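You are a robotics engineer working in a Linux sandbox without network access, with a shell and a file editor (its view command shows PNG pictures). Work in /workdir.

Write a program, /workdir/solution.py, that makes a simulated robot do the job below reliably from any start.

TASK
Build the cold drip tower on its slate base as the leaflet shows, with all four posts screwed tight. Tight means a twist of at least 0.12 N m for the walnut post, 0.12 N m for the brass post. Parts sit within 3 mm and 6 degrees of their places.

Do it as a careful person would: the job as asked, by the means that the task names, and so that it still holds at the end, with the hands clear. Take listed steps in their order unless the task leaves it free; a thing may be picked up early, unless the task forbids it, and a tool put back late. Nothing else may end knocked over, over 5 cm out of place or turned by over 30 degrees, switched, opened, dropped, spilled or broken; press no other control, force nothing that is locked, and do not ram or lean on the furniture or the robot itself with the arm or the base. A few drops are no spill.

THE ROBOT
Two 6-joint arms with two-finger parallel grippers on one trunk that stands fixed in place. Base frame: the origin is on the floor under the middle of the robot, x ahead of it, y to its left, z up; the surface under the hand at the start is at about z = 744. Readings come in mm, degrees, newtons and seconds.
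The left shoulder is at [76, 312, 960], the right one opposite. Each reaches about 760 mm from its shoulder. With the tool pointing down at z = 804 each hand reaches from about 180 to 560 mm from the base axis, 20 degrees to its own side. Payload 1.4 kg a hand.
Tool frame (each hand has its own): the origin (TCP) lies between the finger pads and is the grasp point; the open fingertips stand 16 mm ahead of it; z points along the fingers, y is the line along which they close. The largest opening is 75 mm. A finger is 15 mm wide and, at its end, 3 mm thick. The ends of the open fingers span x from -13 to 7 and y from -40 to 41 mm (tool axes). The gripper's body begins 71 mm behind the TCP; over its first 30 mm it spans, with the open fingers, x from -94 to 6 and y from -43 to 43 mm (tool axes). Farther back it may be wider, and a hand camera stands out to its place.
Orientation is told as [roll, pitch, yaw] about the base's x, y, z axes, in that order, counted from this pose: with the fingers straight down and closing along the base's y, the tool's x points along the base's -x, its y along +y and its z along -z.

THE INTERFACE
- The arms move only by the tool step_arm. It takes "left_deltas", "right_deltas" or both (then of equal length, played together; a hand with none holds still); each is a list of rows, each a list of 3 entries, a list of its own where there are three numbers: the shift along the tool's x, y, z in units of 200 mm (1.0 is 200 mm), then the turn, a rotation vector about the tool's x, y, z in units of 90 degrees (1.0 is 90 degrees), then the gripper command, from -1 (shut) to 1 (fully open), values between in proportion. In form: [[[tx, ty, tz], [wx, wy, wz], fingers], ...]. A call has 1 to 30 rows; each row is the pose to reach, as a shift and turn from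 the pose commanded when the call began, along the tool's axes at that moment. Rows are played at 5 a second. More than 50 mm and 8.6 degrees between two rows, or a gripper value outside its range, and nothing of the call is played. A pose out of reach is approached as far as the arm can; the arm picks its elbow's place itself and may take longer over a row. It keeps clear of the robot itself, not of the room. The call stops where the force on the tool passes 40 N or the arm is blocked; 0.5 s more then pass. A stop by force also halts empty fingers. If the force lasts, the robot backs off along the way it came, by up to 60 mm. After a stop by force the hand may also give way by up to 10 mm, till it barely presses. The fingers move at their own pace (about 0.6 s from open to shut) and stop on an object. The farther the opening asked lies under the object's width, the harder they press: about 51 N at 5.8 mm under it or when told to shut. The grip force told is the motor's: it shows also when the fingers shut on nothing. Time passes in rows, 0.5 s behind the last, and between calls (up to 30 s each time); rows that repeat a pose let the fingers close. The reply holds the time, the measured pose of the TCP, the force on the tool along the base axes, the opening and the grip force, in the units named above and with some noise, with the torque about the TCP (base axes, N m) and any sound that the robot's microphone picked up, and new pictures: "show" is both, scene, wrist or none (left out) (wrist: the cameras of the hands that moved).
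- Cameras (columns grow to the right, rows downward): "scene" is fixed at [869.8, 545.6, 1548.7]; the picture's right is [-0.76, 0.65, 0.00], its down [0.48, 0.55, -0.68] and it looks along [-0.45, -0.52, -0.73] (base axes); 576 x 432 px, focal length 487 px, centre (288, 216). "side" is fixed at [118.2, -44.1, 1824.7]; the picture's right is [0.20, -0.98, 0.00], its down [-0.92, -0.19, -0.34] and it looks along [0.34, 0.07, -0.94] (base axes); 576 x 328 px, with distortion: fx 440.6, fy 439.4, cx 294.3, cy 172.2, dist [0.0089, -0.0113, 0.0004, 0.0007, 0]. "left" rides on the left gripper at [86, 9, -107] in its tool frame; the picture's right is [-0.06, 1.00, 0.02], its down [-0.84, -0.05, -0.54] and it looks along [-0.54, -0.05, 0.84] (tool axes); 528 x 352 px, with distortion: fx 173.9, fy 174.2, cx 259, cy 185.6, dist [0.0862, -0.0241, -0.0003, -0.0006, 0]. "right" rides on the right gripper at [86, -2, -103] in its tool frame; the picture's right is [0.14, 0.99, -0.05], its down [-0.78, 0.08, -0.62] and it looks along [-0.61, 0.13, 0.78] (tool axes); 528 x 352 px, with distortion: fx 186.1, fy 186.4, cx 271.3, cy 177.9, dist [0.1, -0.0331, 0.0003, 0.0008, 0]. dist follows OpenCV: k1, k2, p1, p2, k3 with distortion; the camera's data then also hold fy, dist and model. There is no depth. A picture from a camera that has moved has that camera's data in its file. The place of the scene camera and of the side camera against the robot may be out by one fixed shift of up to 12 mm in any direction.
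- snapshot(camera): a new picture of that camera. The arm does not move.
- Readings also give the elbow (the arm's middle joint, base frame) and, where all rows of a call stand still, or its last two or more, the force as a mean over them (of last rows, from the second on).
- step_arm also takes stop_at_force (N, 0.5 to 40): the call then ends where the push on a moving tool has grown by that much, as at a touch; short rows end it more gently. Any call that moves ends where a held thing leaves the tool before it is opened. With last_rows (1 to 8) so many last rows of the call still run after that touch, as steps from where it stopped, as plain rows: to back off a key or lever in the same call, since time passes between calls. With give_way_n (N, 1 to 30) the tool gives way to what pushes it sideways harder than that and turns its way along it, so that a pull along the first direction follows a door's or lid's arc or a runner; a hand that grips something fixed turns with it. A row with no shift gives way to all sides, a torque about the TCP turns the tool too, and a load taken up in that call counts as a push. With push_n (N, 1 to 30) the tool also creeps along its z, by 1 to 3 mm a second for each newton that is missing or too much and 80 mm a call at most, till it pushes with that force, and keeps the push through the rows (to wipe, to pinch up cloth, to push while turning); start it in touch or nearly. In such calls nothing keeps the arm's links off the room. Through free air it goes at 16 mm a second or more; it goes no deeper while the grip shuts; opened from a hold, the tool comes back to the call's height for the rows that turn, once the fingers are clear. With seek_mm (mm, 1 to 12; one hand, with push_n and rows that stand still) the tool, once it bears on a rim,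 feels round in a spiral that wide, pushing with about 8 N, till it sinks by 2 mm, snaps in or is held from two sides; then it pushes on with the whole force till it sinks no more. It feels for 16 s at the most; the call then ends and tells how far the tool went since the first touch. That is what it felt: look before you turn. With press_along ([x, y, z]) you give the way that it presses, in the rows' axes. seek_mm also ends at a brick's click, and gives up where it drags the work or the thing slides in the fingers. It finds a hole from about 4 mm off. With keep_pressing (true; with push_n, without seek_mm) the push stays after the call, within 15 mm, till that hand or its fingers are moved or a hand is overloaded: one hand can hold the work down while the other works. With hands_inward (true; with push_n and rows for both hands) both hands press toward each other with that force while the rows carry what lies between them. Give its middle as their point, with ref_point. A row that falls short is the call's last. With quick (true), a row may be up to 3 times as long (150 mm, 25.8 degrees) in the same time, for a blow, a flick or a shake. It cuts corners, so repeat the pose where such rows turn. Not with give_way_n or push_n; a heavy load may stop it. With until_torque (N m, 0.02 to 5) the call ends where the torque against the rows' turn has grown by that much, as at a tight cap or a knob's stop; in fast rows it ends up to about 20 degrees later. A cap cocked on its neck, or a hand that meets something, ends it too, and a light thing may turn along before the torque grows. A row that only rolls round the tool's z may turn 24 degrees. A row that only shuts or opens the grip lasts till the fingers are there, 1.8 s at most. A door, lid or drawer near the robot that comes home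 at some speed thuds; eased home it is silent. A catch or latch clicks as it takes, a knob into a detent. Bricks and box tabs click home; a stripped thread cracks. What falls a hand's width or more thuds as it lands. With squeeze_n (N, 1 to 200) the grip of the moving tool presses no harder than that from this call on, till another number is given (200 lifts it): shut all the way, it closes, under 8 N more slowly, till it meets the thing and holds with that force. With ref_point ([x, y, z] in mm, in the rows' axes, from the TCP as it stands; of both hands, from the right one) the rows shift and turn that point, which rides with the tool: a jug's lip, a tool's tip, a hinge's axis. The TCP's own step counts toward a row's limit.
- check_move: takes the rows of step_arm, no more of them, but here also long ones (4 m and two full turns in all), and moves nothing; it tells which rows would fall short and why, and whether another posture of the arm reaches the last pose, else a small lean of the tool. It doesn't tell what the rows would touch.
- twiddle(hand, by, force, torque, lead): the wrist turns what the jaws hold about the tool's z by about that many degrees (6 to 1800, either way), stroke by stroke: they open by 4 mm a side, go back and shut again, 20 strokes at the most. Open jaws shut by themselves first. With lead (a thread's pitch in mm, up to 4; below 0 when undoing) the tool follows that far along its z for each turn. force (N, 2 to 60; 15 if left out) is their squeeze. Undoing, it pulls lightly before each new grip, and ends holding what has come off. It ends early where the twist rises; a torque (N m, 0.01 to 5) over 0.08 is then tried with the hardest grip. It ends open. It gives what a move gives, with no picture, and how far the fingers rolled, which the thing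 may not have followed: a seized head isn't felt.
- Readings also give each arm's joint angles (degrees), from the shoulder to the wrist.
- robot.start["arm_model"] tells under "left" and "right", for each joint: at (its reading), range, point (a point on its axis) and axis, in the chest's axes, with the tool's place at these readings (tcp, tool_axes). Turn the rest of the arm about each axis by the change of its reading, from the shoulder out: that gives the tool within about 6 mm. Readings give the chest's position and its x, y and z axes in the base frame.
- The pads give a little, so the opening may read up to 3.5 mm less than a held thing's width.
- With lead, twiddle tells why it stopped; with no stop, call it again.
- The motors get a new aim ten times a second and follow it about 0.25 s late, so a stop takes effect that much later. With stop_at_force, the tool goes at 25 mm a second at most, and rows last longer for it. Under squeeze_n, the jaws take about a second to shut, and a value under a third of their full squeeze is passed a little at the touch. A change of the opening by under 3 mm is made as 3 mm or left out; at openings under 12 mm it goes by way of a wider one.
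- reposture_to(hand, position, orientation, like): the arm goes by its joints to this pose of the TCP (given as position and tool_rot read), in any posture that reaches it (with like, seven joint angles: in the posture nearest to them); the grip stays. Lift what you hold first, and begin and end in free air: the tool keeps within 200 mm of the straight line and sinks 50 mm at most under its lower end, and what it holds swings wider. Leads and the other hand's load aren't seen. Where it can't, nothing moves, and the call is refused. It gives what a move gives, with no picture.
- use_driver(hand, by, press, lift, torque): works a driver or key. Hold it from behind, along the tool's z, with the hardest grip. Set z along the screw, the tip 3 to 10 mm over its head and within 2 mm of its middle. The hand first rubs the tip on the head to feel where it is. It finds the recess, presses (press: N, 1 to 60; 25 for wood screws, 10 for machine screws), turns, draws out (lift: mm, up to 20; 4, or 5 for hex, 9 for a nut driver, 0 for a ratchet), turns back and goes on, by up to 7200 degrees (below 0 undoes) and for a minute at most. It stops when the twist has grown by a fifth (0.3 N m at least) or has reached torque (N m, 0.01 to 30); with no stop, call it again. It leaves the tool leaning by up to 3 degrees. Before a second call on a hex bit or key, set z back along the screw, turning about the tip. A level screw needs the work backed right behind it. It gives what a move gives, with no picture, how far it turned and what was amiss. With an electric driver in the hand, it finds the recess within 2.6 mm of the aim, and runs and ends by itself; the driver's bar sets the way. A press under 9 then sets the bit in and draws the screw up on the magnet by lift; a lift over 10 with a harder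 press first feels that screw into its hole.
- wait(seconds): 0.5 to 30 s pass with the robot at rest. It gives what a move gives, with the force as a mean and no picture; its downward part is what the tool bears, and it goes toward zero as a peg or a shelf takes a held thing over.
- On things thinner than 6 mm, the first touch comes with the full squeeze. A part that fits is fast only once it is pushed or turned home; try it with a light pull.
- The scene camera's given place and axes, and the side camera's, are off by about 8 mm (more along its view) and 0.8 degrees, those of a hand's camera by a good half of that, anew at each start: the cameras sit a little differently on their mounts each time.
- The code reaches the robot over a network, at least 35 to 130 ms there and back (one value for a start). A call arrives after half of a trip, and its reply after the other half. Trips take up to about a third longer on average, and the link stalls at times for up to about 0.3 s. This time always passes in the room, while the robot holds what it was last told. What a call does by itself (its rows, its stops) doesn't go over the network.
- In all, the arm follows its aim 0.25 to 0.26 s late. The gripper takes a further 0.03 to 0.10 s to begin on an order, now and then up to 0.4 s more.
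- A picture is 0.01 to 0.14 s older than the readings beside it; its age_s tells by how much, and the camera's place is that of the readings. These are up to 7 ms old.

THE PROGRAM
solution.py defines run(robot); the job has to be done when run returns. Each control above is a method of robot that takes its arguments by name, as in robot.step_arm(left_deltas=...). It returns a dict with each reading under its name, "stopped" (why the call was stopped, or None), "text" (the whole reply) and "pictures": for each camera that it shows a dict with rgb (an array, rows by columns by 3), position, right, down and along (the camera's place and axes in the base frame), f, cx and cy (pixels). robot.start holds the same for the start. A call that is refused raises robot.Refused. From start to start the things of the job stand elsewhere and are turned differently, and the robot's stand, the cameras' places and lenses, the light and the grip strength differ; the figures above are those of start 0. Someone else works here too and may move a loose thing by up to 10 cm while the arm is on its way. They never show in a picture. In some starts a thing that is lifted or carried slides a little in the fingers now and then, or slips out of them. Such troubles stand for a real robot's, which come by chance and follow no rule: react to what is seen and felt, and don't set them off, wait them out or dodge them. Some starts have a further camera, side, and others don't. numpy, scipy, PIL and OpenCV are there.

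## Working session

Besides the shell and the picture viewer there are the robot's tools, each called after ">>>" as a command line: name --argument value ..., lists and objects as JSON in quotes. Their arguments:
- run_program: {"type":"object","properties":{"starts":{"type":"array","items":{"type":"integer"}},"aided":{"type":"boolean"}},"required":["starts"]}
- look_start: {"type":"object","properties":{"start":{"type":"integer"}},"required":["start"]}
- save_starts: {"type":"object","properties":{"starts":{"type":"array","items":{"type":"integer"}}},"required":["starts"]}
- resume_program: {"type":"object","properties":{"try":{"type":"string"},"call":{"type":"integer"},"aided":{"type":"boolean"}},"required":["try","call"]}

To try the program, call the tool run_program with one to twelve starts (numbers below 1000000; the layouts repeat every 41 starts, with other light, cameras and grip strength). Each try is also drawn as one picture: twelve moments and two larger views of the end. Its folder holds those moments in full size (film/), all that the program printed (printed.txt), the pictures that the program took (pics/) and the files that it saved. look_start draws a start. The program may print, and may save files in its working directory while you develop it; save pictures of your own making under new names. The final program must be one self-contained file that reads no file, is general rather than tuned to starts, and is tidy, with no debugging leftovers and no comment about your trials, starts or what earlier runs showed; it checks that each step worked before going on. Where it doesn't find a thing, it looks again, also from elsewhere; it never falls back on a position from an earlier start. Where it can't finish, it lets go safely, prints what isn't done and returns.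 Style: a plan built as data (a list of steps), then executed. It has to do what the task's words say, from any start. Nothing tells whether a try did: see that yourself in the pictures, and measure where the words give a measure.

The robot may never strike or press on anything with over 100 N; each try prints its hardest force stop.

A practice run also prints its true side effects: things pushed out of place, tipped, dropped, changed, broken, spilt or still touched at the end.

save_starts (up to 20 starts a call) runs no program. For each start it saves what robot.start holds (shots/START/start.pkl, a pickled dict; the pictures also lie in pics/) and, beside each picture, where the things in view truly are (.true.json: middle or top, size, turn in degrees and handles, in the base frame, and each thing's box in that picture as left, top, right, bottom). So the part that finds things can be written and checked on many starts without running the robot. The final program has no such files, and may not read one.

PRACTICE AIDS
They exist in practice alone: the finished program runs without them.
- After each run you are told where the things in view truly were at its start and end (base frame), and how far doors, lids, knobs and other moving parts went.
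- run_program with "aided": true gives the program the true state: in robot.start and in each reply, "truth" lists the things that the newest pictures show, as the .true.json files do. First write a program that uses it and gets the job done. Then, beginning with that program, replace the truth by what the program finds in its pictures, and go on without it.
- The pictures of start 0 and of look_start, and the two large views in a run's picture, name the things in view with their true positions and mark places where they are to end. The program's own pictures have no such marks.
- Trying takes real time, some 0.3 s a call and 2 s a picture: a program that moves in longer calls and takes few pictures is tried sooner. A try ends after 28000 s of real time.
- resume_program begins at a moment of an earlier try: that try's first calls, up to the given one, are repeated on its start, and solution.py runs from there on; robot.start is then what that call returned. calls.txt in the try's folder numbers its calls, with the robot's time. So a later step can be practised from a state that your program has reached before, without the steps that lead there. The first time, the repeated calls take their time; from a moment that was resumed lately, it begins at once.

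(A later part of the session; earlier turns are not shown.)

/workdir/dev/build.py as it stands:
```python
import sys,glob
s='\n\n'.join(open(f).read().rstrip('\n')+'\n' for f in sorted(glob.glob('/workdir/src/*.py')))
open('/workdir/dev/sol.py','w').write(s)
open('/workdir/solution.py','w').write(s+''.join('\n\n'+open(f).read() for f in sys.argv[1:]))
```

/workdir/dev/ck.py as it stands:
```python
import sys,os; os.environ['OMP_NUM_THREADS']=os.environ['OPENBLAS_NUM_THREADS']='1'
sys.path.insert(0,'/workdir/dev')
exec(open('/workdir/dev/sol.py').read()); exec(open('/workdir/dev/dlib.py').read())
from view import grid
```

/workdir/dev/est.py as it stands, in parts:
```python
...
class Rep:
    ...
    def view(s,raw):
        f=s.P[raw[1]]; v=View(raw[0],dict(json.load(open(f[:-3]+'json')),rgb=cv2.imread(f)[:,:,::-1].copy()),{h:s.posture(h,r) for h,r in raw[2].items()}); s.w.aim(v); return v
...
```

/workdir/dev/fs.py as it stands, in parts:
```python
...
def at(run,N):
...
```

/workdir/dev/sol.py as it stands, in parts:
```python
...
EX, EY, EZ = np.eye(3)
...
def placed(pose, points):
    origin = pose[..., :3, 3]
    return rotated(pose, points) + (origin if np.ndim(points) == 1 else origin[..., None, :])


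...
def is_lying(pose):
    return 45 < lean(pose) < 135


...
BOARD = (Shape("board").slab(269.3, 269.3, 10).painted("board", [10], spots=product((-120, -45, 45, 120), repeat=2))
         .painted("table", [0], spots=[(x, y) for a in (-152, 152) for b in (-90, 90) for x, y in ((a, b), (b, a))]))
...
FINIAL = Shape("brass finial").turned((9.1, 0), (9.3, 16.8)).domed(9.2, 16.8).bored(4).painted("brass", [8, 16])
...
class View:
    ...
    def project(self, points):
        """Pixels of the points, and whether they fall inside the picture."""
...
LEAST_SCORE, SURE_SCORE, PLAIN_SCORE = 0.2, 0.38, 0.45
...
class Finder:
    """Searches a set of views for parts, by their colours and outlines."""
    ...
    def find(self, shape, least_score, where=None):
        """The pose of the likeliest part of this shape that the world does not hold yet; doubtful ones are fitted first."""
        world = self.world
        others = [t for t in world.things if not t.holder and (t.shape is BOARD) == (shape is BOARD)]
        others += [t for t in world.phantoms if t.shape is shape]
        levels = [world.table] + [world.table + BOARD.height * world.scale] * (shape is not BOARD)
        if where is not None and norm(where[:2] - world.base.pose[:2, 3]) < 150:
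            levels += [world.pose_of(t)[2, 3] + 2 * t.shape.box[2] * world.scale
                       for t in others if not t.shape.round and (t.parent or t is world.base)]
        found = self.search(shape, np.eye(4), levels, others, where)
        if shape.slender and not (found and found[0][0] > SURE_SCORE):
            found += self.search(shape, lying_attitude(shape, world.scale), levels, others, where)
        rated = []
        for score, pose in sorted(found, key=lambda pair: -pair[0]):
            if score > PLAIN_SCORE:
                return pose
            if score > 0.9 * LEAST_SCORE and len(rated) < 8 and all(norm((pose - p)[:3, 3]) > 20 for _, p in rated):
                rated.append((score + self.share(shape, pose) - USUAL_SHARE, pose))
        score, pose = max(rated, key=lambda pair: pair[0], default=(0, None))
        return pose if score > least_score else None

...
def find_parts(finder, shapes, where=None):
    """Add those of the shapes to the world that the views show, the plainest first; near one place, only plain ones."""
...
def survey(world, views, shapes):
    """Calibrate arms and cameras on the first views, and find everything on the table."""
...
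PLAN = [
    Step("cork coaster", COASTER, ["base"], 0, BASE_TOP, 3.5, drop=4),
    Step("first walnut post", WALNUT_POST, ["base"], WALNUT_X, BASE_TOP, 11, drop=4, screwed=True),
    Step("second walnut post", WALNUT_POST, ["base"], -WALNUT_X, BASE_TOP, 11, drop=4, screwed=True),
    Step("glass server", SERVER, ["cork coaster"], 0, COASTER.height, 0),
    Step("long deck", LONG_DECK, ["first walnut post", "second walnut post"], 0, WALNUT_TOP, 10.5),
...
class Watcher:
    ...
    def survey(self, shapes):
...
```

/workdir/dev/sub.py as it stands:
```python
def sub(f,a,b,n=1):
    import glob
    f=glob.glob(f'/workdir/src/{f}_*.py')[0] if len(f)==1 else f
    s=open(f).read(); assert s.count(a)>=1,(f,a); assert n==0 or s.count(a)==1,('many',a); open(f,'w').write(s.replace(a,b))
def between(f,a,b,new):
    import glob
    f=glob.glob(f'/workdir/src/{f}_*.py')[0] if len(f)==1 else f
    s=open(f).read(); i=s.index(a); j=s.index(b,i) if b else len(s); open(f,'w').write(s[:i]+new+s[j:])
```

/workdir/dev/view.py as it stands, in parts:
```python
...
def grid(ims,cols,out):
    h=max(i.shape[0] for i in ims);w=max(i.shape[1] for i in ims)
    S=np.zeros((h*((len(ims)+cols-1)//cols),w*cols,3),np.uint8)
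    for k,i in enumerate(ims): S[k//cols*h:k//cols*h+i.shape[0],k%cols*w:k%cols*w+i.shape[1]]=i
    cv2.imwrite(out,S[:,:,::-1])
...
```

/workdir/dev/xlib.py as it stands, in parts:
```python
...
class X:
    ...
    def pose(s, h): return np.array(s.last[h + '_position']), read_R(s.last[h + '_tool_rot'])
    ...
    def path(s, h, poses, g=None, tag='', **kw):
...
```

View /workdir/tmp/a.png

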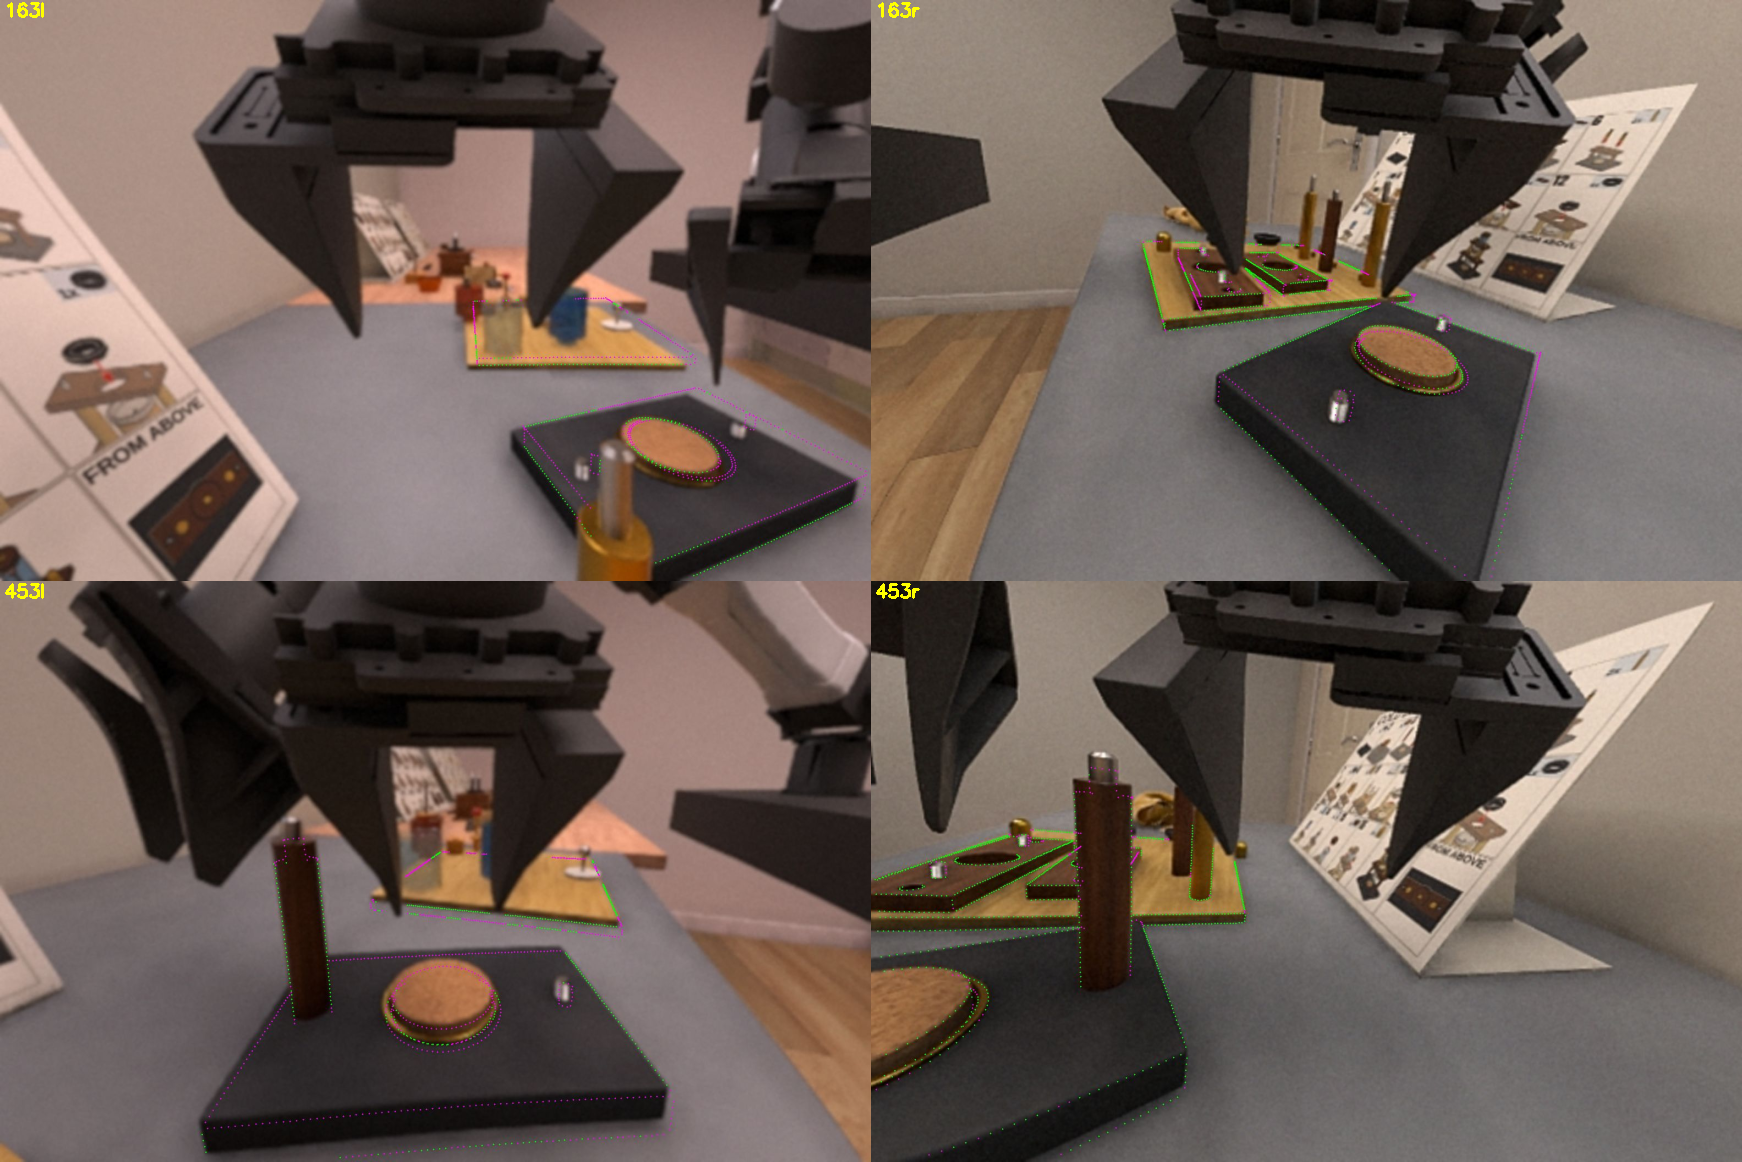

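```bash
cd /workdir; while pgrep -f sv.py >/dev/null; do sleep 5; done; cat tmp/sv.txt; echo; cd dev; python3 t83.py '028_start34*' | head -3; python3 - <<'E'
from fs import *
for run,N in (('028_start347',685),('028_start347',749),('028_start347',859),('028_start345',1819),('028_start345',2494),('028_start333',1958),('026_start266',619)):
    w,V,shapes,where,truth=at(run,N); n=len(w.things); c=len(w.covariance); find_parts(Finder(w,V),shapes,where); print(run,N,[(nm(t),placed(t.pose,EZ*t.shape.height/2).round()) for t in w.things[n:]],len(w.covariance)-c)
E
```

```text
304  48s; 306  48s; 309  48s; 317  45s; 318  50s; 322  47s; 324  44s; 328  57s; 331  49s; 333 brass_finial[ 303. -209.] 56s; 339  51s; 345  53s; 347  56s; 352  43s; 359 brass_finial[ 308. -448.] 56s; 361  43s; 368  49s; 
345 1503 ort deck near 8: 0.59/0.97*6 0.27/0.51 0.24/0.54
345 1819 p nozzle near 4: L0.26/0.61*13
345 1874 p nozzle all 17: L0.41/0.74*5
028_start347 685 [('glass_server', array([491., -31., 794.]))] 6
028_start347 749 [('glass_server', array([249., 214., 775.]))] 6
028_start347 859 [('glass_server', array([489., -31., 792.]))] 6
028_start345 1819 [] 0
028_start345 2494 [('drip_nozzle', array([553., -92., 744.]))] 6
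028_start333 1958 [('brass_finial', array([ 455., -132.,  753.]))] 6
026_start266 619 [('glass_server', array([ 536., -147.,  793.]))] 6Traceback (most recent call last):
  File "/workdir/dev/t83.py", line 26, in <module>
    for x in mp.Pool(2).imap(one,J): print(x,flush=True)
                                     ~~~~~^^^^^^^^^^^^^^
BrokenPipeError: [Errno 32] Broken pipe
Exception ignored on flushing sys.stdout:
BrokenPipeError: [Errno 32] Broken pipe
```

```bash
cd /workdir/dev; cat > t85.py <<'E'
from est import *
import multiprocessing as mp
def one(run):
    out=[]; old=Finder.share; olds=Finder.search; C=[]
    def search(*a): r=olds(*a); C.extend(r); return r
    def share(f,s,p):
        r=old(f,s,p); out.append(f"{s.name[-6:]}{'L'*int(is_lying(p))}{placed(p,EZ*s.height/2).round()[:2]} {[c for c,q in C if q is p][0]:.2f}/{r:.2f}"); return r
    Finder.share=share; Finder.search=search
    R=Rep(run); a=[e[2] for e in R.ev if e[0]=='survey'][0]; survey(R.w,[R.view(r) for r in a[0]],[p.shape for p in PLAN]); return run+' '+'; '.join(out)
print(*mp.Pool(2).map(one,sys.argv[1:],1),sep='\n')
E
python3 t85.py 028_start359 028_start333;  python3 - <<'E'
from fs import *
w,V,shapes,where,truth=at('028_start333',1958); ims=[]; print([(nm(t),t.pose[:3,3].round()) for t in w.things if not t.parent])
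for v in V:
    c=v.project(np.array([455,-132,753.]))[0].round(); ims.append(cv2.resize(cv2.getRectSubPix(v.rgb,(60,60),tuple(map(float,c))),None,fx=4,fy=4,interpolation=cv2.INTER_CUBIC)[::-1,::-1].copy())
grid(ims,4,'/workdir/tmp/a.png')
E
```

```text
028_start359 s post[ 348. -350.] 0.44/0.81; s post[ 387. -327.] 0.42/0.76; s post[ 387. -328.] 0.42/0.76; s post[ 357. -364.] 0.20/0.46; t post[ 501. -368.] 0.43/0.76; t post[ 472. -330.] 0.42/0.77; t post[ 501. -368.] 0.42/0.81; reader[368. 290.] 0.43/0.63; reader[585.  84.] 0.18/0.36; holder[489. 218.] 0.40/0.80; finial[471. 453.] 0.34/0.66; finialL[471. 451.] 0.27/0.48; finialL[529. 397.] 0.26/0.57; finialL[526. 398.] 0.25/0.46; finial[528. 398.] 0.22/0.48; finialL[ 236. -434.] 0.19/0.48; finial[ 396. -342.] 0.19/0.40; server[344. 364.] 0.39/0.56; server[361. 286.] 0.20/0.39; finialL[525. 398.] 0.24/0.47; finialL[ 309. -448.] 0.23/0.52; finial[ 396. -342.] 0.19/0.52; finialL[ 235. -435.] 0.18/0.48; finialL[525. 396.] 0.18/0.47
028_start333 board[425. 286.] 0.41/0.76; board[ 451. -582.] 0.24/0.69; board[ 399. -586.] 0.23/0.59; board[426. 256.] 0.23/0.47; board[ 312. -585.] 0.23/0.52; board[511. 285.] 0.22/0.53; board[335. 288.] 0.20/0.50;  glass[ 407. -177.] 0.40/0.74;  glass[ 534. -283.] 0.45/0.71; nozzle[ 466. -338.] 0.42/0.84; reader[ 402. -258.] 0.45/0.67; reader[643. 202.] 0.22/0.41; holder[ 500. -327.] 0.32/0.74; oaster[ 344. -153.] 0.44/0.76; oaster[ 401. -341.] 0.19/0.56; finialL[ 304. -206.] 0.23/0.74; finialL[ 371. -227.] 0.22/0.55; finialL[ 475. -348.] 0.19/0.48; server[ 498. -148.] 0.42/0.65
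[('slate_base', array([409.,  51., 748.])), ('board', array([ 416., -243.,  748.])), ('board', array([424., 286., 748.])), ('wooden_holder', array([ 500., -330.,  759.]))]
```

View /workdir/tmp/a.png

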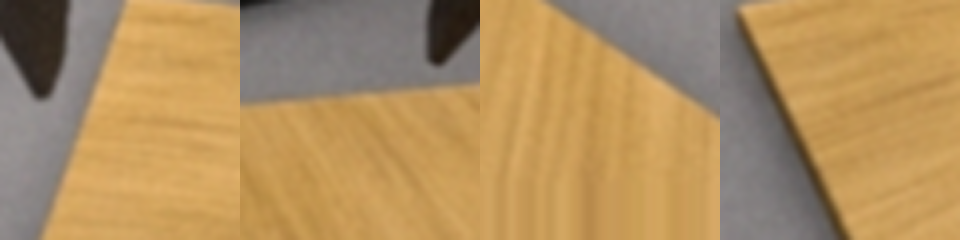

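```bash
cd /workdir; python3 - <<'E'
import sys; sys.path.insert(0,'/workdir/dev')
from sub import *
sub('d','''            if score > PLAIN_SCORE:
''','''            if score > (least_score if shape in (BOARD, FINIAL) else PLAIN_SCORE):
''')
E
cp -r src tmp/src_c14b; python3 dev/build.py dev/dlib.py dev/evt.py; cd dev; time python3 fake.py 2>&1 | tail -5; grep -E "FAIL|CRASH|STOP|END r|SEEK|SETD|ASIDE" /tmp/fake/say.txt | tail; grep -c DONE /tmp/fake/say.txt
```

```text
[1395 1557s] END real 149 cpu 149
18
real	2m29.272s
user	2m27.717s
sys	0m1.524s
```

>>> run_program --starts '[330,334,335,336,341,343,356,360,363,386]' --aided true

```text
start 330: the program ran to its end; ended at 2903 s after 1947 calls; force stops 0; side effects: none; picture: runs/029_start330/film.png
truly, at the start (base frame, mm): slate tower base middle [391.0, -4.0, 760.0], turned -78.0 degrees; cork coaster middle [215.0, -215.0, 759.0], turned -39.0 degrees; glass server middle [305.0, -218.0, 789.0], turned 122.0 degrees; long deck middle [233.0, 120.0, 765.0], turned 46.0 degrees; short deck middle [360.0, 175.0, 760.0], turned 97.0 degrees; black seat ring middle [248.0, 237.0, 762.0], turned -145.0 degrees; brass finial middle [339.0, 275.0, 767.0], turned -162.0 degrees; black seat ring middle [363.0, 338.0, 762.0], turned -100.0 degrees; brass finial middle [411.0, 358.0, 767.0], turned -120.0 degrees; amber grounds glass middle [383.0, -232.0, 787.0], turned -89.0 degrees; white filter middle [202.0, -305.0, 774.0], turned -153.0 degrees; drip spreader middle [297.0, -319.0, 762.0], turned -7.0 degrees; blue water glass middle [403.0, -297.0, 793.0], turned -97.0 degrees; drip nozzle middle [333.0, -418.0, 792.0], turned -94.0 degrees; walnut cover middle [237.0, -393.0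, 767.0], turned 61.0 degrees; walnut post middle [464.0, 226.0, 807.0], turned 57.0 degrees
truly, at the end (base frame, mm): slate tower base middle [391.0, -4.0, 760.0], turned -78.0 degrees; cork coaster middle [391.0, -4.0, 768.0], turned 3.0 degrees; glass server middle [389.0, -4.0, 807.0], turned 143.0 degrees; long deck middle [391.0, -4.0, 869.0], turned 102.0 degrees; short deck middle [390.0, -4.0, 973.0], turned 102.0 degrees; black seat ring middle [391.0, -5.0, 869.0], turned -167.0 degrees; brass finial middle [381.0, 43.0, 991.0], turned -161.0 degrees; black seat ring middle [390.0, -5.0, 979.0], turned -145.0 degrees; brass finial middle [401.0, -52.0, 991.0], turned -130.0 degrees; amber grounds glass middle [390.0, -6.0, 896.0], turned -24.0 degrees; white filter middle [390.0, -6.0, 901.0], turned -169.0 degrees; drip spreader middle [391.0, -5.0, 929.0], turned 26.0 degrees; blue water glass middle [389.0, -5.0, 1012.0], turned -55.0 degrees; drip nozzle middle [389.0, -5.0, 1003.0], turned -30.0 degrees; walnut cover middle [388.0, -5.0, 1057.0], turned -167.0 degrees; walnut post middle [377.0, 65.0, 817.0], turned -32.0 degrees

start 334: the program ran to its end; ended at 2441 s after 1706 calls; force stops 0; side effects: none; picture: runs/029_start334/film.png
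truly, at the start (base frame, mm): slate tower base middle [429.0, -3.0, 746.0], turned -95.0 degrees; cork coaster middle [244.0, -178.0, 745.0], turned 75.0 degrees; glass server middle [438.0, -191.0, 775.0], turned 122.0 degrees; long deck middle [221.0, 137.0, 751.0], turned -86.0 degrees; short deck middle [344.0, 217.0, 747.0], turned -99.0 degrees; black seat ring middle [209.0, 310.0, 749.0], turned -85.0 degrees; brass finial middle [343.0, 400.0, 753.0], turned 5.0 degrees; black seat ring middle [384.0, 403.0, 749.0], turned 171.0 degrees; brass finial middle [259.0, 354.0, 753.0], turned 128.0 degrees; amber grounds glass middle [400.0, -306.0, 773.0], turned 73.0 degrees; white filter middle [241.0, -284.0, 761.0], turned 32.0 degrees; drip spreader middle [312.0, -296.0, 748.0], turned 104.0 degrees; blue water glass middle [329.0, -178.0, 780.0], turned 75.0 degrees; drip nozzle middle [311.0, -413.0, 779.0], turned -91.0 degrees; walnut cover middle [248.0, -398.0, 753.0], turned -34.0 degrees; walnut post middle [438.0, 226.0, 794.0], turned -132.0 degrees
truly, at the end (base frame, mm): slate tower base middle [429.0, -2.0, 746.0], turned -95.0 degrees; cork coaster middle [430.0, -1.0, 755.0], turned 130.0 degrees; glass server middle [429.0, -1.0, 794.0], turned 155.0 degrees; long deck middle [429.0, -2.0, 857.0], turned -95.0 degrees; short deck middle [429.0, -2.0, 963.0], turned -95.0 degrees; black seat ring middle [428.0, -3.0, 969.0], turned 146.0 degrees; brass finial middle [433.0, 48.0, 981.0], turned -1.0 degrees; black seat ring middle [429.0, -1.0, 858.0], turned 58.0 degrees; brass finial middle [425.0, -51.0, 981.0], turned 45.0 degrees; amber grounds glass middle [428.0, -1.0, 884.0], turned 152.0 degrees; white filter middle [428.0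, -1.0, 890.0], turned 19.0 degrees; drip spreader middle [429.0, 0.0, 918.0], turned 102.0 degrees; blue water glass middle [428.0, -3.0, 1002.0], turned 100.0 degrees; drip nozzle middle [428.0, -3.0, 993.0], turned -85.0 degrees; walnut cover middle [428.0, -2.0, 1049.0], turned 91.0 degrees; walnut post middle [423.0, -73.0, 804.0], turned 92.0 degrees

start 335: the program ran to its end; ended at 2465 s after 1751 calls; force stops 0; side effects: none; picture: runs/029_start335/film.png
truly, at the start (base frame, mm): slate tower base middle [432.0, -79.0, 764.0], turned 92.0 degrees; cork coaster middle [245.0, -292.0, 763.0], turned -144.0 degrees; glass server middle [344.0, -256.0, 796.0], turned 118.0 degrees; long deck middle [249.0, 143.0, 771.0], turned 81.0 degrees; short deck middle [345.0, 117.0, 765.0], turned -94.0 degrees; black seat ring middle [218.0, 285.0, 767.0], turned -69.0 degrees; brass finial middle [405.0, 327.0, 772.0], turned -156.0 degrees; black seat ring middle [325.0, 259.0, 767.0], turned -38.0 degrees; brass finial middle [370.0, 231.0, 772.0], turned 154.0 degrees; amber grounds glass middle [477.0, -351.0, 794.0], turned 44.0 degrees; white filter middle [283.0, -355.0, 780.0], turned 150.0 degrees; drip spreader middle [348.0, -334.0, 766.0], turned 154.0 degrees; blue water glass middle [423.0, -266.0, 801.0], turned 89.0 degrees; drip nozzle middle [234.0, -362.0, 800.0], turned -74.0 degrees; walnut cover middle [246.0, -461.0, 772.0], turned -148.0 degrees; walnut post middle [441.0, 281.0, 816.0], turned -117.0 degrees
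truly, at the end (base frame, mm): slate tower base middle [431.0, -79.0, 764.0], turned 92.0 degrees; cork coaster middle [432.0, -79.0, 774.0], turned 149.0 degrees; glass server middle [431.0, -80.0, 816.0], turned 140.0 degrees; long deck middle [431.0, -79.0, 885.0], turned 92.0 degrees; short deck middle [431.0, -79.0, 999.0], turned -88.0 degrees; black seat ring middle [431.0, -80.0, 1006.0], turned -28.0 degrees; brass finial middle [430.0, -25.0, 1019.0], turned 174.0 degrees; black seat ring middle [431.0, -79.0, 885.0], turned 1.0 degrees; brass finial middle [433.0, -132.0, 1019.0], turned 142.0 degrees; amber grounds glass middle [431.0, -78.0, 914.0], turned 123.0 degrees; white filter middle [432.0, -78.0, 920.0], turned -116.0 degrees; drip spreader middle [431.0, -78.0, 951.0], turned 174.0 degrees; blue water glass middle [431.0, -79.0, 1042.0], turned 114.0 degrees; drip nozzle middle [431.0, -79.0, 1033.0], turned 38.0 degrees; walnut cover middle [430.0, -80.0, 1093.0], turned -14.0 degrees; walnut post middle [434.0, -156.0, 827.0], turned -20.0 degrees

start 336: the program ran to its end; ended at 2855 s after 2096 calls; force stops 0; side effects: none; picture: runs/029_start336/film.png
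truly, at the start (base frame, mm): slate tower base middle [469.0, -55.0, 764.0], turned 94.0 degrees; cork coaster middle [393.0, -267.0, 763.0], turned -106.0 degrees; glass server middle [633.0, -224.0, 788.0], turned -65.0 degrees; long deck middle [381.0, 168.0, 770.0], turned 90.0 degrees; short deck middle [504.0, 196.0, 765.0], turned 146.0 degrees; black seat ring middle [383.0, 329.0, 767.0], turned 156.0 degrees; brass finial middle [616.0, 240.0, 771.0], turned 90.0 degrees; black seat ring middle [486.0, 347.0, 763.0], turned 16.0 degrees; brass finial middle [566.0, 352.0, 761.0], turned 36.0 degrees; amber grounds glass middle [476.0, -231.0, 791.0], turned 67.0 degrees; white filter middle [391.0, -363.0, 779.0], turned 99.0 degrees; drip spreader middle [460.0, -345.0, 766.0], turned -24.0 degrees; blue water glass middle [601.0, -308.0, 798.0], turned -114.0 degrees; drip nozzle middle [467.0, -428.0, 797.0], turned 160.0 degrees; walnut cover middle [372.0, -449.0, 772.0], turned 113.0 degrees; walnut post middle [584.0, 206.0, 812.0], turned 19.0 degrees
truly, at the end (base frame, mm): slate tower base middle [468.0, -55.0, 764.0], turned 94.0 degrees; cork coaster middle [469.0, -55.0, 773.0], turned -94.0 degrees; glass server middle [467.0, -54.0, 812.0], turned -41.0 degrees; long deck middle [468.0, -55.0, 875.0], turned 94.0 degrees; short deck middle [468.0, -55.0, 980.0], turned 94.0 degrees; black seat ring middle [467.0, -55.0, 986.0], turned 168.0 degrees; brass finial middle [464.0, -6.0, 999.0], turned 53.0 degrees; black seat ring middle [468.0, -55.0, 875.0], turned -37.0 degrees; brass finial middle [471.0, -104.0, 999.0], turned 9.0 degrees; amber grounds glass middle [468.0, -55.0, 902.0], turned 144.0 degrees; white filter middle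 [468.0, -55.0, 907.0], turned 124.0 degrees; drip spreader middle [468.0, -55.0, 936.0], turned 42.0 degrees; blue water glass middle [467.0, -55.0, 1020.0], turned -79.0 degrees; drip nozzle middle [467.0, -55.0, 1011.0], turned -146.0 degrees; walnut cover middle [466.0, -55.0, 1066.0], turned 176.0 degrees; walnut post middle [473.0, -126.0, 822.0], turned 89.0 degrees

start 341: the program ran to its end; ended at 2524 s after 1741 calls; force stops 0; side effects: none; picture: runs/029_start341/film.png
truly, at the start (base frame, mm): slate tower base middle [402.0, -115.0, 761.0], turned 160.0 degrees; cork coaster middle [225.0, -234.0, 760.0], turned 26.0 degrees; glass server middle [414.0, -264.0, 789.0], turned -130.0 degrees; long deck middle [254.0, 133.0, 766.0], turned -96.0 degrees; short deck middle [372.0, 114.0, 761.0], turned 92.0 degrees; black seat ring middle [274.0, 260.0, 763.0], turned -130.0 degrees; brass finial middle [483.0, 313.0, 758.0], turned 91.0 degrees; black seat ring middle [326.0, 302.0, 763.0], turned -102.0 degrees; brass finial middle [347.0, 213.0, 768.0], turned -130.0 degrees; amber grounds glass middle [308.0, -267.0, 787.0], turned 26.0 degrees; white filter middle [216.0, -325.0, 775.0], turned 125.0 degrees; drip spreader middle [286.0, -357.0, 763.0], turned -64.0 degrees; blue water glass middle [377.0, -363.0, 794.0], turned -160.0 degrees; drip nozzle middle [183.0, -404.0, 793.0], turned 22.0 degrees; walnut cover middle [322.0, -461.0, 768.0], turned -11.0 degrees; walnut post middle [455.0, 99.0, 807.0], turned -86.0 degrees
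truly, at the end (base frame, mm): slate tower base middle [401.0, -114.0, 761.0], turned 159.0 degrees; cork coaster middle [402.0, -114.0, 769.0], turned 64.0 degrees; glass server middle [401.0, -115.0, 808.0], turned -120.0 degrees; long deck middle [401.0, -114.0, 870.0], turned 159.0 degrees; short deck middle [401.0, -114.0, 973.0], turned 159.0 degrees; black seat ring middle [402.0, -115.0, 979.0], turned -111.0 degrees; brass finial middle [483.0, 313.0, 758.0], turned 91.0 degrees; black seat ring middle [401.0, -113.0, 870.0], turned -111.0 degrees; brass finial middle [347.0, 213.0, 768.0], turned -130.0 degrees; amber grounds glass middle [401.0, -112.0, 896.0], turned 9.0 degrees; drip spreader middle [401.0, -112.0, 930.0], turned -88.0 degrees; blue water glass middle [401.0, -114.0, 1012.0], turned -66.0 degrees; drip nozzle middle [316.0, -13.0, 756.0], turned -108.0 degrees; walnut cover middle [322.0, -461.0, 768.0], turned -11.0 degrees; walnut post middle [467.0, -139.0, 817.0], turned -35.0 degrees; brass post middle [447.0, -131.0, 930.0], turned -16.0 degrees
STOPPED drip nozzle no hand can take the drip nozzle to its place

start 343: the program ran to its end; ended at 3081 s after 2101 calls; force stops 0; side effects: none; picture: runs/029_start343/film.png
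truly, at the start (base frame, mm): slate tower base middle [427.0, 27.0, 759.0], turned -96.0 degrees; cork coaster middle [278.0, -113.0, 758.0], turned 55.0 degrees; glass server middle [495.0, -135.0, 789.0], turned 170.0 degrees; long deck middle [259.0, 119.0, 763.0], turned 97.0 degrees; short deck middle [266.0, 239.0, 759.0], turned -175.0 degrees; black seat ring middle [219.0, 413.0, 758.0], turned 61.0 degrees; brass finial middle [370.0, 273.0, 766.0], turned 37.0 degrees; black seat ring middle [300.0, 385.0, 761.0], turned 107.0 degrees; brass finial middle [400.0, 385.0, 766.0], turned -40.0 degrees; amber grounds glass middle [384.0, -120.0, 787.0], turned -34.0 degrees; white filter middle [270.0, -243.0, 774.0], turned -157.0 degrees; drip spreader middle [366.0, -253.0, 761.0], turned 170.0 degrees; blue water glass middle [494.0, -244.0, 794.0], turned -41.0 degrees; drip nozzle middle [429.0, -321.0, 793.0], turned -69.0 degrees; walnut cover middle [283.0, -341.0, 766.0], turned 176.0 degrees; walnut post middle [463.0, 262.0, 808.0], turned 52.0 degrees
truly, at the end (base frame, mm): slate tower base middle [427.0, 27.0, 759.0], turned -97.0 degrees; cork coaster middle [428.0, 27.0, 768.0], turned 87.0 degrees; glass server middle [428.0, 27.0, 808.0], turned -168.0 degrees; long deck middle [427.0, 27.0, 873.0], turned 83.0 degrees; short deck middle [427.0, 27.0, 981.0], turned 84.0 degrees; black seat ring middle [426.0, 27.0, 987.0], turned -65.0 degrees; brass finial middle [422.0, -23.0, 1000.0], turned 126.0 degrees; black seat ring middle [428.0, 27.0, 873.0], turned -1.0 degrees; brass finial middle [433.0, 78.0, 1000.0], turned -54.0 degrees; amber grounds glass middle [428.0, 26.0, 900.0], turned -2.0 degrees; white filter middle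 [428.0, 26.0, 906.0], turned -105.0 degrees; drip spreader middle [428.0, 26.0, 935.0], turned -150.0 degrees; blue water glass middle [425.0, 26.0, 1021.0], turned -7.0 degrees; drip nozzle middle [425.0, 26.0, 1012.0], turned -21.0 degrees; walnut cover middle [425.0, 26.0, 1069.0], turned -72.0 degrees; walnut post middle [419.0, -45.0, 818.0], turned -123.0 degrees

start 356: the program ran to its end; ended at 2930 s after 2065 calls; force stops 0; side effects: none; picture: runs/029_start356/film.png
truly, at the start (base frame, mm): slate tower base middle [416.0, -78.0, 763.0], turned 97.0 degrees; cork coaster middle [323.0, -223.0, 762.0], turned 80.0 degrees; glass server middle [522.0, -215.0, 791.0], turned -43.0 degrees; long deck middle [222.0, 78.0, 765.0], turned 97.0 degrees; short deck middle [466.0, 83.0, 763.0], turned 2.0 degrees; black seat ring middle [258.0, 318.0, 765.0], turned -134.0 degrees; brass finial middle [391.0, 250.0, 770.0], turned -115.0 degrees; black seat ring middle [274.0, 242.0, 765.0], turned -153.0 degrees; brass finial middle [352.0, 279.0, 770.0], turned 111.0 degrees; amber grounds glass middle [427.0, -220.0, 789.0], turned -5.0 degrees; white filter middle [357.0, -300.0, 777.0], turned -64.0 degrees; drip spreader middle [453.0, -301.0, 765.0], turned 154.0 degrees; blue water glass middle [529.0, -306.0, 795.0], turned -4.0 degrees; drip nozzle middle [328.0, -457.0, 785.0], turned 124.0 degrees; walnut cover middle [433.0, -401.0, 770.0], turned -95.0 degrees; walnut post middle [451.0, 179.0, 809.0], turned -118.0 degrees
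truly, at the end (base frame, mm): slate tower base middle [416.0, -78.0, 763.0], turned 97.0 degrees; cork coaster middle [415.0, -78.0, 771.0], turned 116.0 degrees; glass server middle [416.0, -78.0, 809.0], turned -46.0 degrees; long deck middle [416.0, -78.0, 869.0], turned 97.0 degrees; short deck middle [415.0, -78.0, 970.0], turned 97.0 degrees; black seat ring middle [415.0, -79.0, 976.0], turned -114.0 degrees; brass finial middle [422.0, -125.0, 988.0], turned -118.0 degrees; black seat ring middle [415.0, -78.0, 870.0], turned 172.0 degrees; brass finial middle [410.0, -31.0, 988.0], turned 108.0 degrees; amber grounds glass middle [415.0, -78.0, 895.0], turned -7.0 degrees; white filter middle [415.0, -78.0, 900.0], turned -48.0 degrees; drip spreader middle [416.0, -78.0, 928.0], turned -146.0 degrees; blue water glass middle [414.0, -79.0, 1008.0], turned 24.0 degrees; drip nozzle middle [414.0, -79.0, 1000.0], turned -158.0 degrees; walnut cover middle [415.0, -79.0, 1053.0], turned -38.0 degrees; walnut post middle [407.0, -10.0, 818.0], turned 138.0 degrees

start 360: the program ran to its end; ended at 2668 s after 1788 calls; force stops 0; side effects: none; picture: runs/029_start360/film.png
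truly, at the start (base frame, mm): slate tower base middle [312.0, 63.0, 751.0], turned -161.0 degrees; cork coaster middle [225.0, -116.0, 750.0], turned -16.0 degrees; glass server middle [398.0, -153.0, 780.0], turned -48.0 degrees; long deck middle [222.0, 280.0, 757.0], turned 82.0 degrees; short deck middle [304.0, 258.0, 752.0], turned 82.0 degrees; black seat ring middle [192.0, 462.0, 749.0], turned 18.0 degrees; brass finial middle [300.0, 385.0, 758.0], turned 85.0 degrees; black seat ring middle [331.0, 435.0, 754.0], turned -52.0 degrees; brass finial middle [363.0, 307.0, 758.0], turned 130.0 degrees; amber grounds glass middle [323.0, -109.0, 778.0], turned -86.0 degrees; white filter middle [237.0, -184.0, 766.0], turned 59.0 degrees; drip spreader middle [332.0, -177.0, 753.0], turned 120.0 degrees; blue water glass middle [380.0, -61.0, 785.0], turned 152.0 degrees; drip nozzle middle [447.0, -291.0, 784.0], turned -149.0 degrees; walnut cover middle [264.0, -317.0, 759.0], turned -131.0 degrees; walnut post middle [432.0, 268.0, 799.0], turned 48.0 degrees
truly, at the end (base frame, mm): slate tower base middle [311.0, 64.0, 751.0], turned -162.0 degrees; cork coaster middle [312.0, 64.0, 760.0], turned -68.0 degrees; glass server middle [311.0, 64.0, 799.0], turned -10.0 degrees; long deck middle [311.0, 64.0, 862.0], turned 18.0 degrees; short deck middle [311.0, 63.0, 968.0], turned -162.0 degrees; black seat ring middle [311.0, 63.0, 974.0], turned -23.0 degrees; brass finial middle [358.0, 79.0, 986.0], turned 64.0 degrees; black seat ring middle [311.0, 63.0, 863.0], turned -116.0 degrees; brass finial middle [264.0, 48.0, 986.0], turned 160.0 degrees; amber grounds glass middle [311.0, 63.0, 889.0], turned -95.0 degrees; white filter middle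 [311.0, 63.0, 895.0], turned -3.0 degrees; drip spreader middle [312.0, 64.0, 924.0], turned 149.0 degrees; blue water glass middle [310.0, 63.0, 1007.0], turned 175.0 degrees; walnut cover middle [310.0, 64.0, 1054.0], turned -3.0 degrees; walnut post middle [379.0, 86.0, 809.0], turned 83.0 degrees; brass post middle [264.0, 48.0, 924.0], turned -91.0 degrees

start 363: the program ran to its end; ended at 2662 s after 1848 calls; force stops 0; side effects: none; picture: runs/029_start363/film.png
truly, at the start (base frame, mm): slate tower base middle [404.0, -15.0, 750.0], turned -1.0 degrees; cork coaster middle [276.0, 283.0, 749.0], turned 59.0 degrees; glass server middle [473.0, 282.0, 778.0], turned -110.0 degrees; long deck middle [247.0, 115.0, 746.0], turned -87.0 degrees; short deck middle [408.0, -383.0, 751.0], turned -69.0 degrees; black seat ring middle [372.0, -224.0, 753.0], turned -48.0 degrees; brass finial middle [327.0, -313.0, 757.0], turned 12.0 degrees; black seat ring middle [376.0, 339.0, 749.0], turned -12.0 degrees; brass finial middle [485.0, -284.0, 757.0], turned -45.0 degrees; amber grounds glass middle [494.0, 207.0, 776.0], turned -80.0 degrees; white filter middle [300.0, 204.0, 764.0], turned 21.0 degrees; drip spreader middle [418.0, 185.0, 752.0], turned -149.0 degrees; blue water glass middle [397.0, 279.0, 783.0], turned 26.0 degrees; drip nozzle middle [578.0, -391.0, 772.0], turned 125.0 degrees; walnut cover middle [388.0, 110.0, 757.0], turned 135.0 degrees; walnut post middle [523.0, -238.0, 795.0], turned -37.0 degrees
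truly, at the end (base frame, mm): slate tower base middle [404.0, -14.0, 750.0], turned -1.0 degrees; cork coaster middle [404.0, -15.0, 759.0], turned 157.0 degrees; glass server middle [403.0, -14.0, 796.0], turned -148.0 degrees; long deck middle [404.0, -14.0, 855.0], turned -2.0 degrees; short deck middle [404.0, -14.0, 955.0], turned -2.0 degrees; black seat ring middle [405.0, -15.0, 856.0], turned -123.0 degrees; brass finial middle [451.0, -16.0, 973.0], turned -172.0 degrees; black seat ring middle [404.0, -14.0, 961.0], turned -137.0 degrees; brass finial middle [357.0, -13.0, 973.0], turned -26.0 degrees; amber grounds glass middle [406.0, -15.0, 881.0], turned -71.0 degrees; white filter middle [406.0, -15.0, 886.0], turned -38.0 degrees; drip spreader middle [405.0, -15.0, 913.0], turned -146.0 degrees; blue water glass middle [403.0, -14.0, 993.0], turned -13.0 degrees; drip nozzle middle [403.0, -14.0, 984.0], turned 173.0 degrees; walnut cover middle [403.0, -15.0, 1037.0], turned 126.0 degrees; walnut post middle [471.0, -16.0, 805.0], turned -69.0 degrees

start 386: the program ran to its end; ended at 3047 s after 2134 calls; force stops 0; side effects: none; picture: runs/029_start386/film.png
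truly, at the start (base frame, mm): slate tower base middle [436.0, 47.0, 746.0], turned 175.0 degrees; cork coaster middle [287.0, -133.0, 745.0], turned -36.0 degrees; glass server middle [439.0, -248.0, 776.0], turned 74.0 degrees; long deck middle [272.0, 270.0, 752.0], turned 158.0 degrees; short deck middle [232.0, 83.0, 736.0], turned -172.0 degrees; black seat ring middle [207.0, 414.0, 749.0], turned 73.0 degrees; brass finial middle [430.0, 445.0, 743.0], turned -178.0 degrees; black seat ring middle [320.0, 442.0, 744.0], turned 36.0 degrees; brass finial middle [435.0, 377.0, 754.0], turned 112.0 degrees; amber grounds glass middle [361.0, -127.0, 774.0], turned 23.0 degrees; white filter middle [288.0, -244.0, 761.0], turned 21.0 degrees; drip spreader middle [374.0, -215.0, 748.0], turned -13.0 degrees; blue water glass middle [477.0, -139.0, 781.0], turned 106.0 degrees; drip nozzle middle [580.0, -297.0, 742.0], turned -73.0 degrees; walnut cover middle [350.0, -385.0, 751.0], turned -47.0 degrees; walnut post middle [405.0, 209.0, 795.0], turned 4.0 degrees
truly, at the end (base frame, mm): slate tower base middle [436.0, 47.0, 746.0], turned 175.0 degrees; cork coaster middle [436.0, 47.0, 755.0], turned 69.0 degrees; glass server middle [438.0, 47.0, 796.0], turned 105.0 degrees; long deck middle [436.0, 47.0, 861.0], turned 175.0 degrees; short deck middle [436.0, 48.0, 970.0], turned 175.0 degrees; black seat ring middle [435.0, 47.0, 976.0], turned -51.0 degrees; brass finial middle [486.0, 43.0, 989.0], turned -133.0 degrees; black seat ring middle [435.0, 48.0, 861.0], turned -119.0 degrees; brass finial middle [385.0, 52.0, 989.0], turned 77.0 degrees; amber grounds glass middle [435.0, 48.0, 889.0], turned 68.0 degrees; white filter middle [435.0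, 48.0, 894.0], turned 16.0 degrees; drip spreader middle [435.0, 48.0, 924.0], turned 19.0 degrees; blue water glass middle [434.0, 47.0, 1010.0], turned 129.0 degrees; drip nozzle middle [434.0, 47.0, 1001.0], turned 4.0 degrees; walnut cover middle [434.0, 47.0, 1058.0], turned 75.0 degrees; walnut post middle [363.0, 54.0, 806.0], turned 27.0 degrees
```

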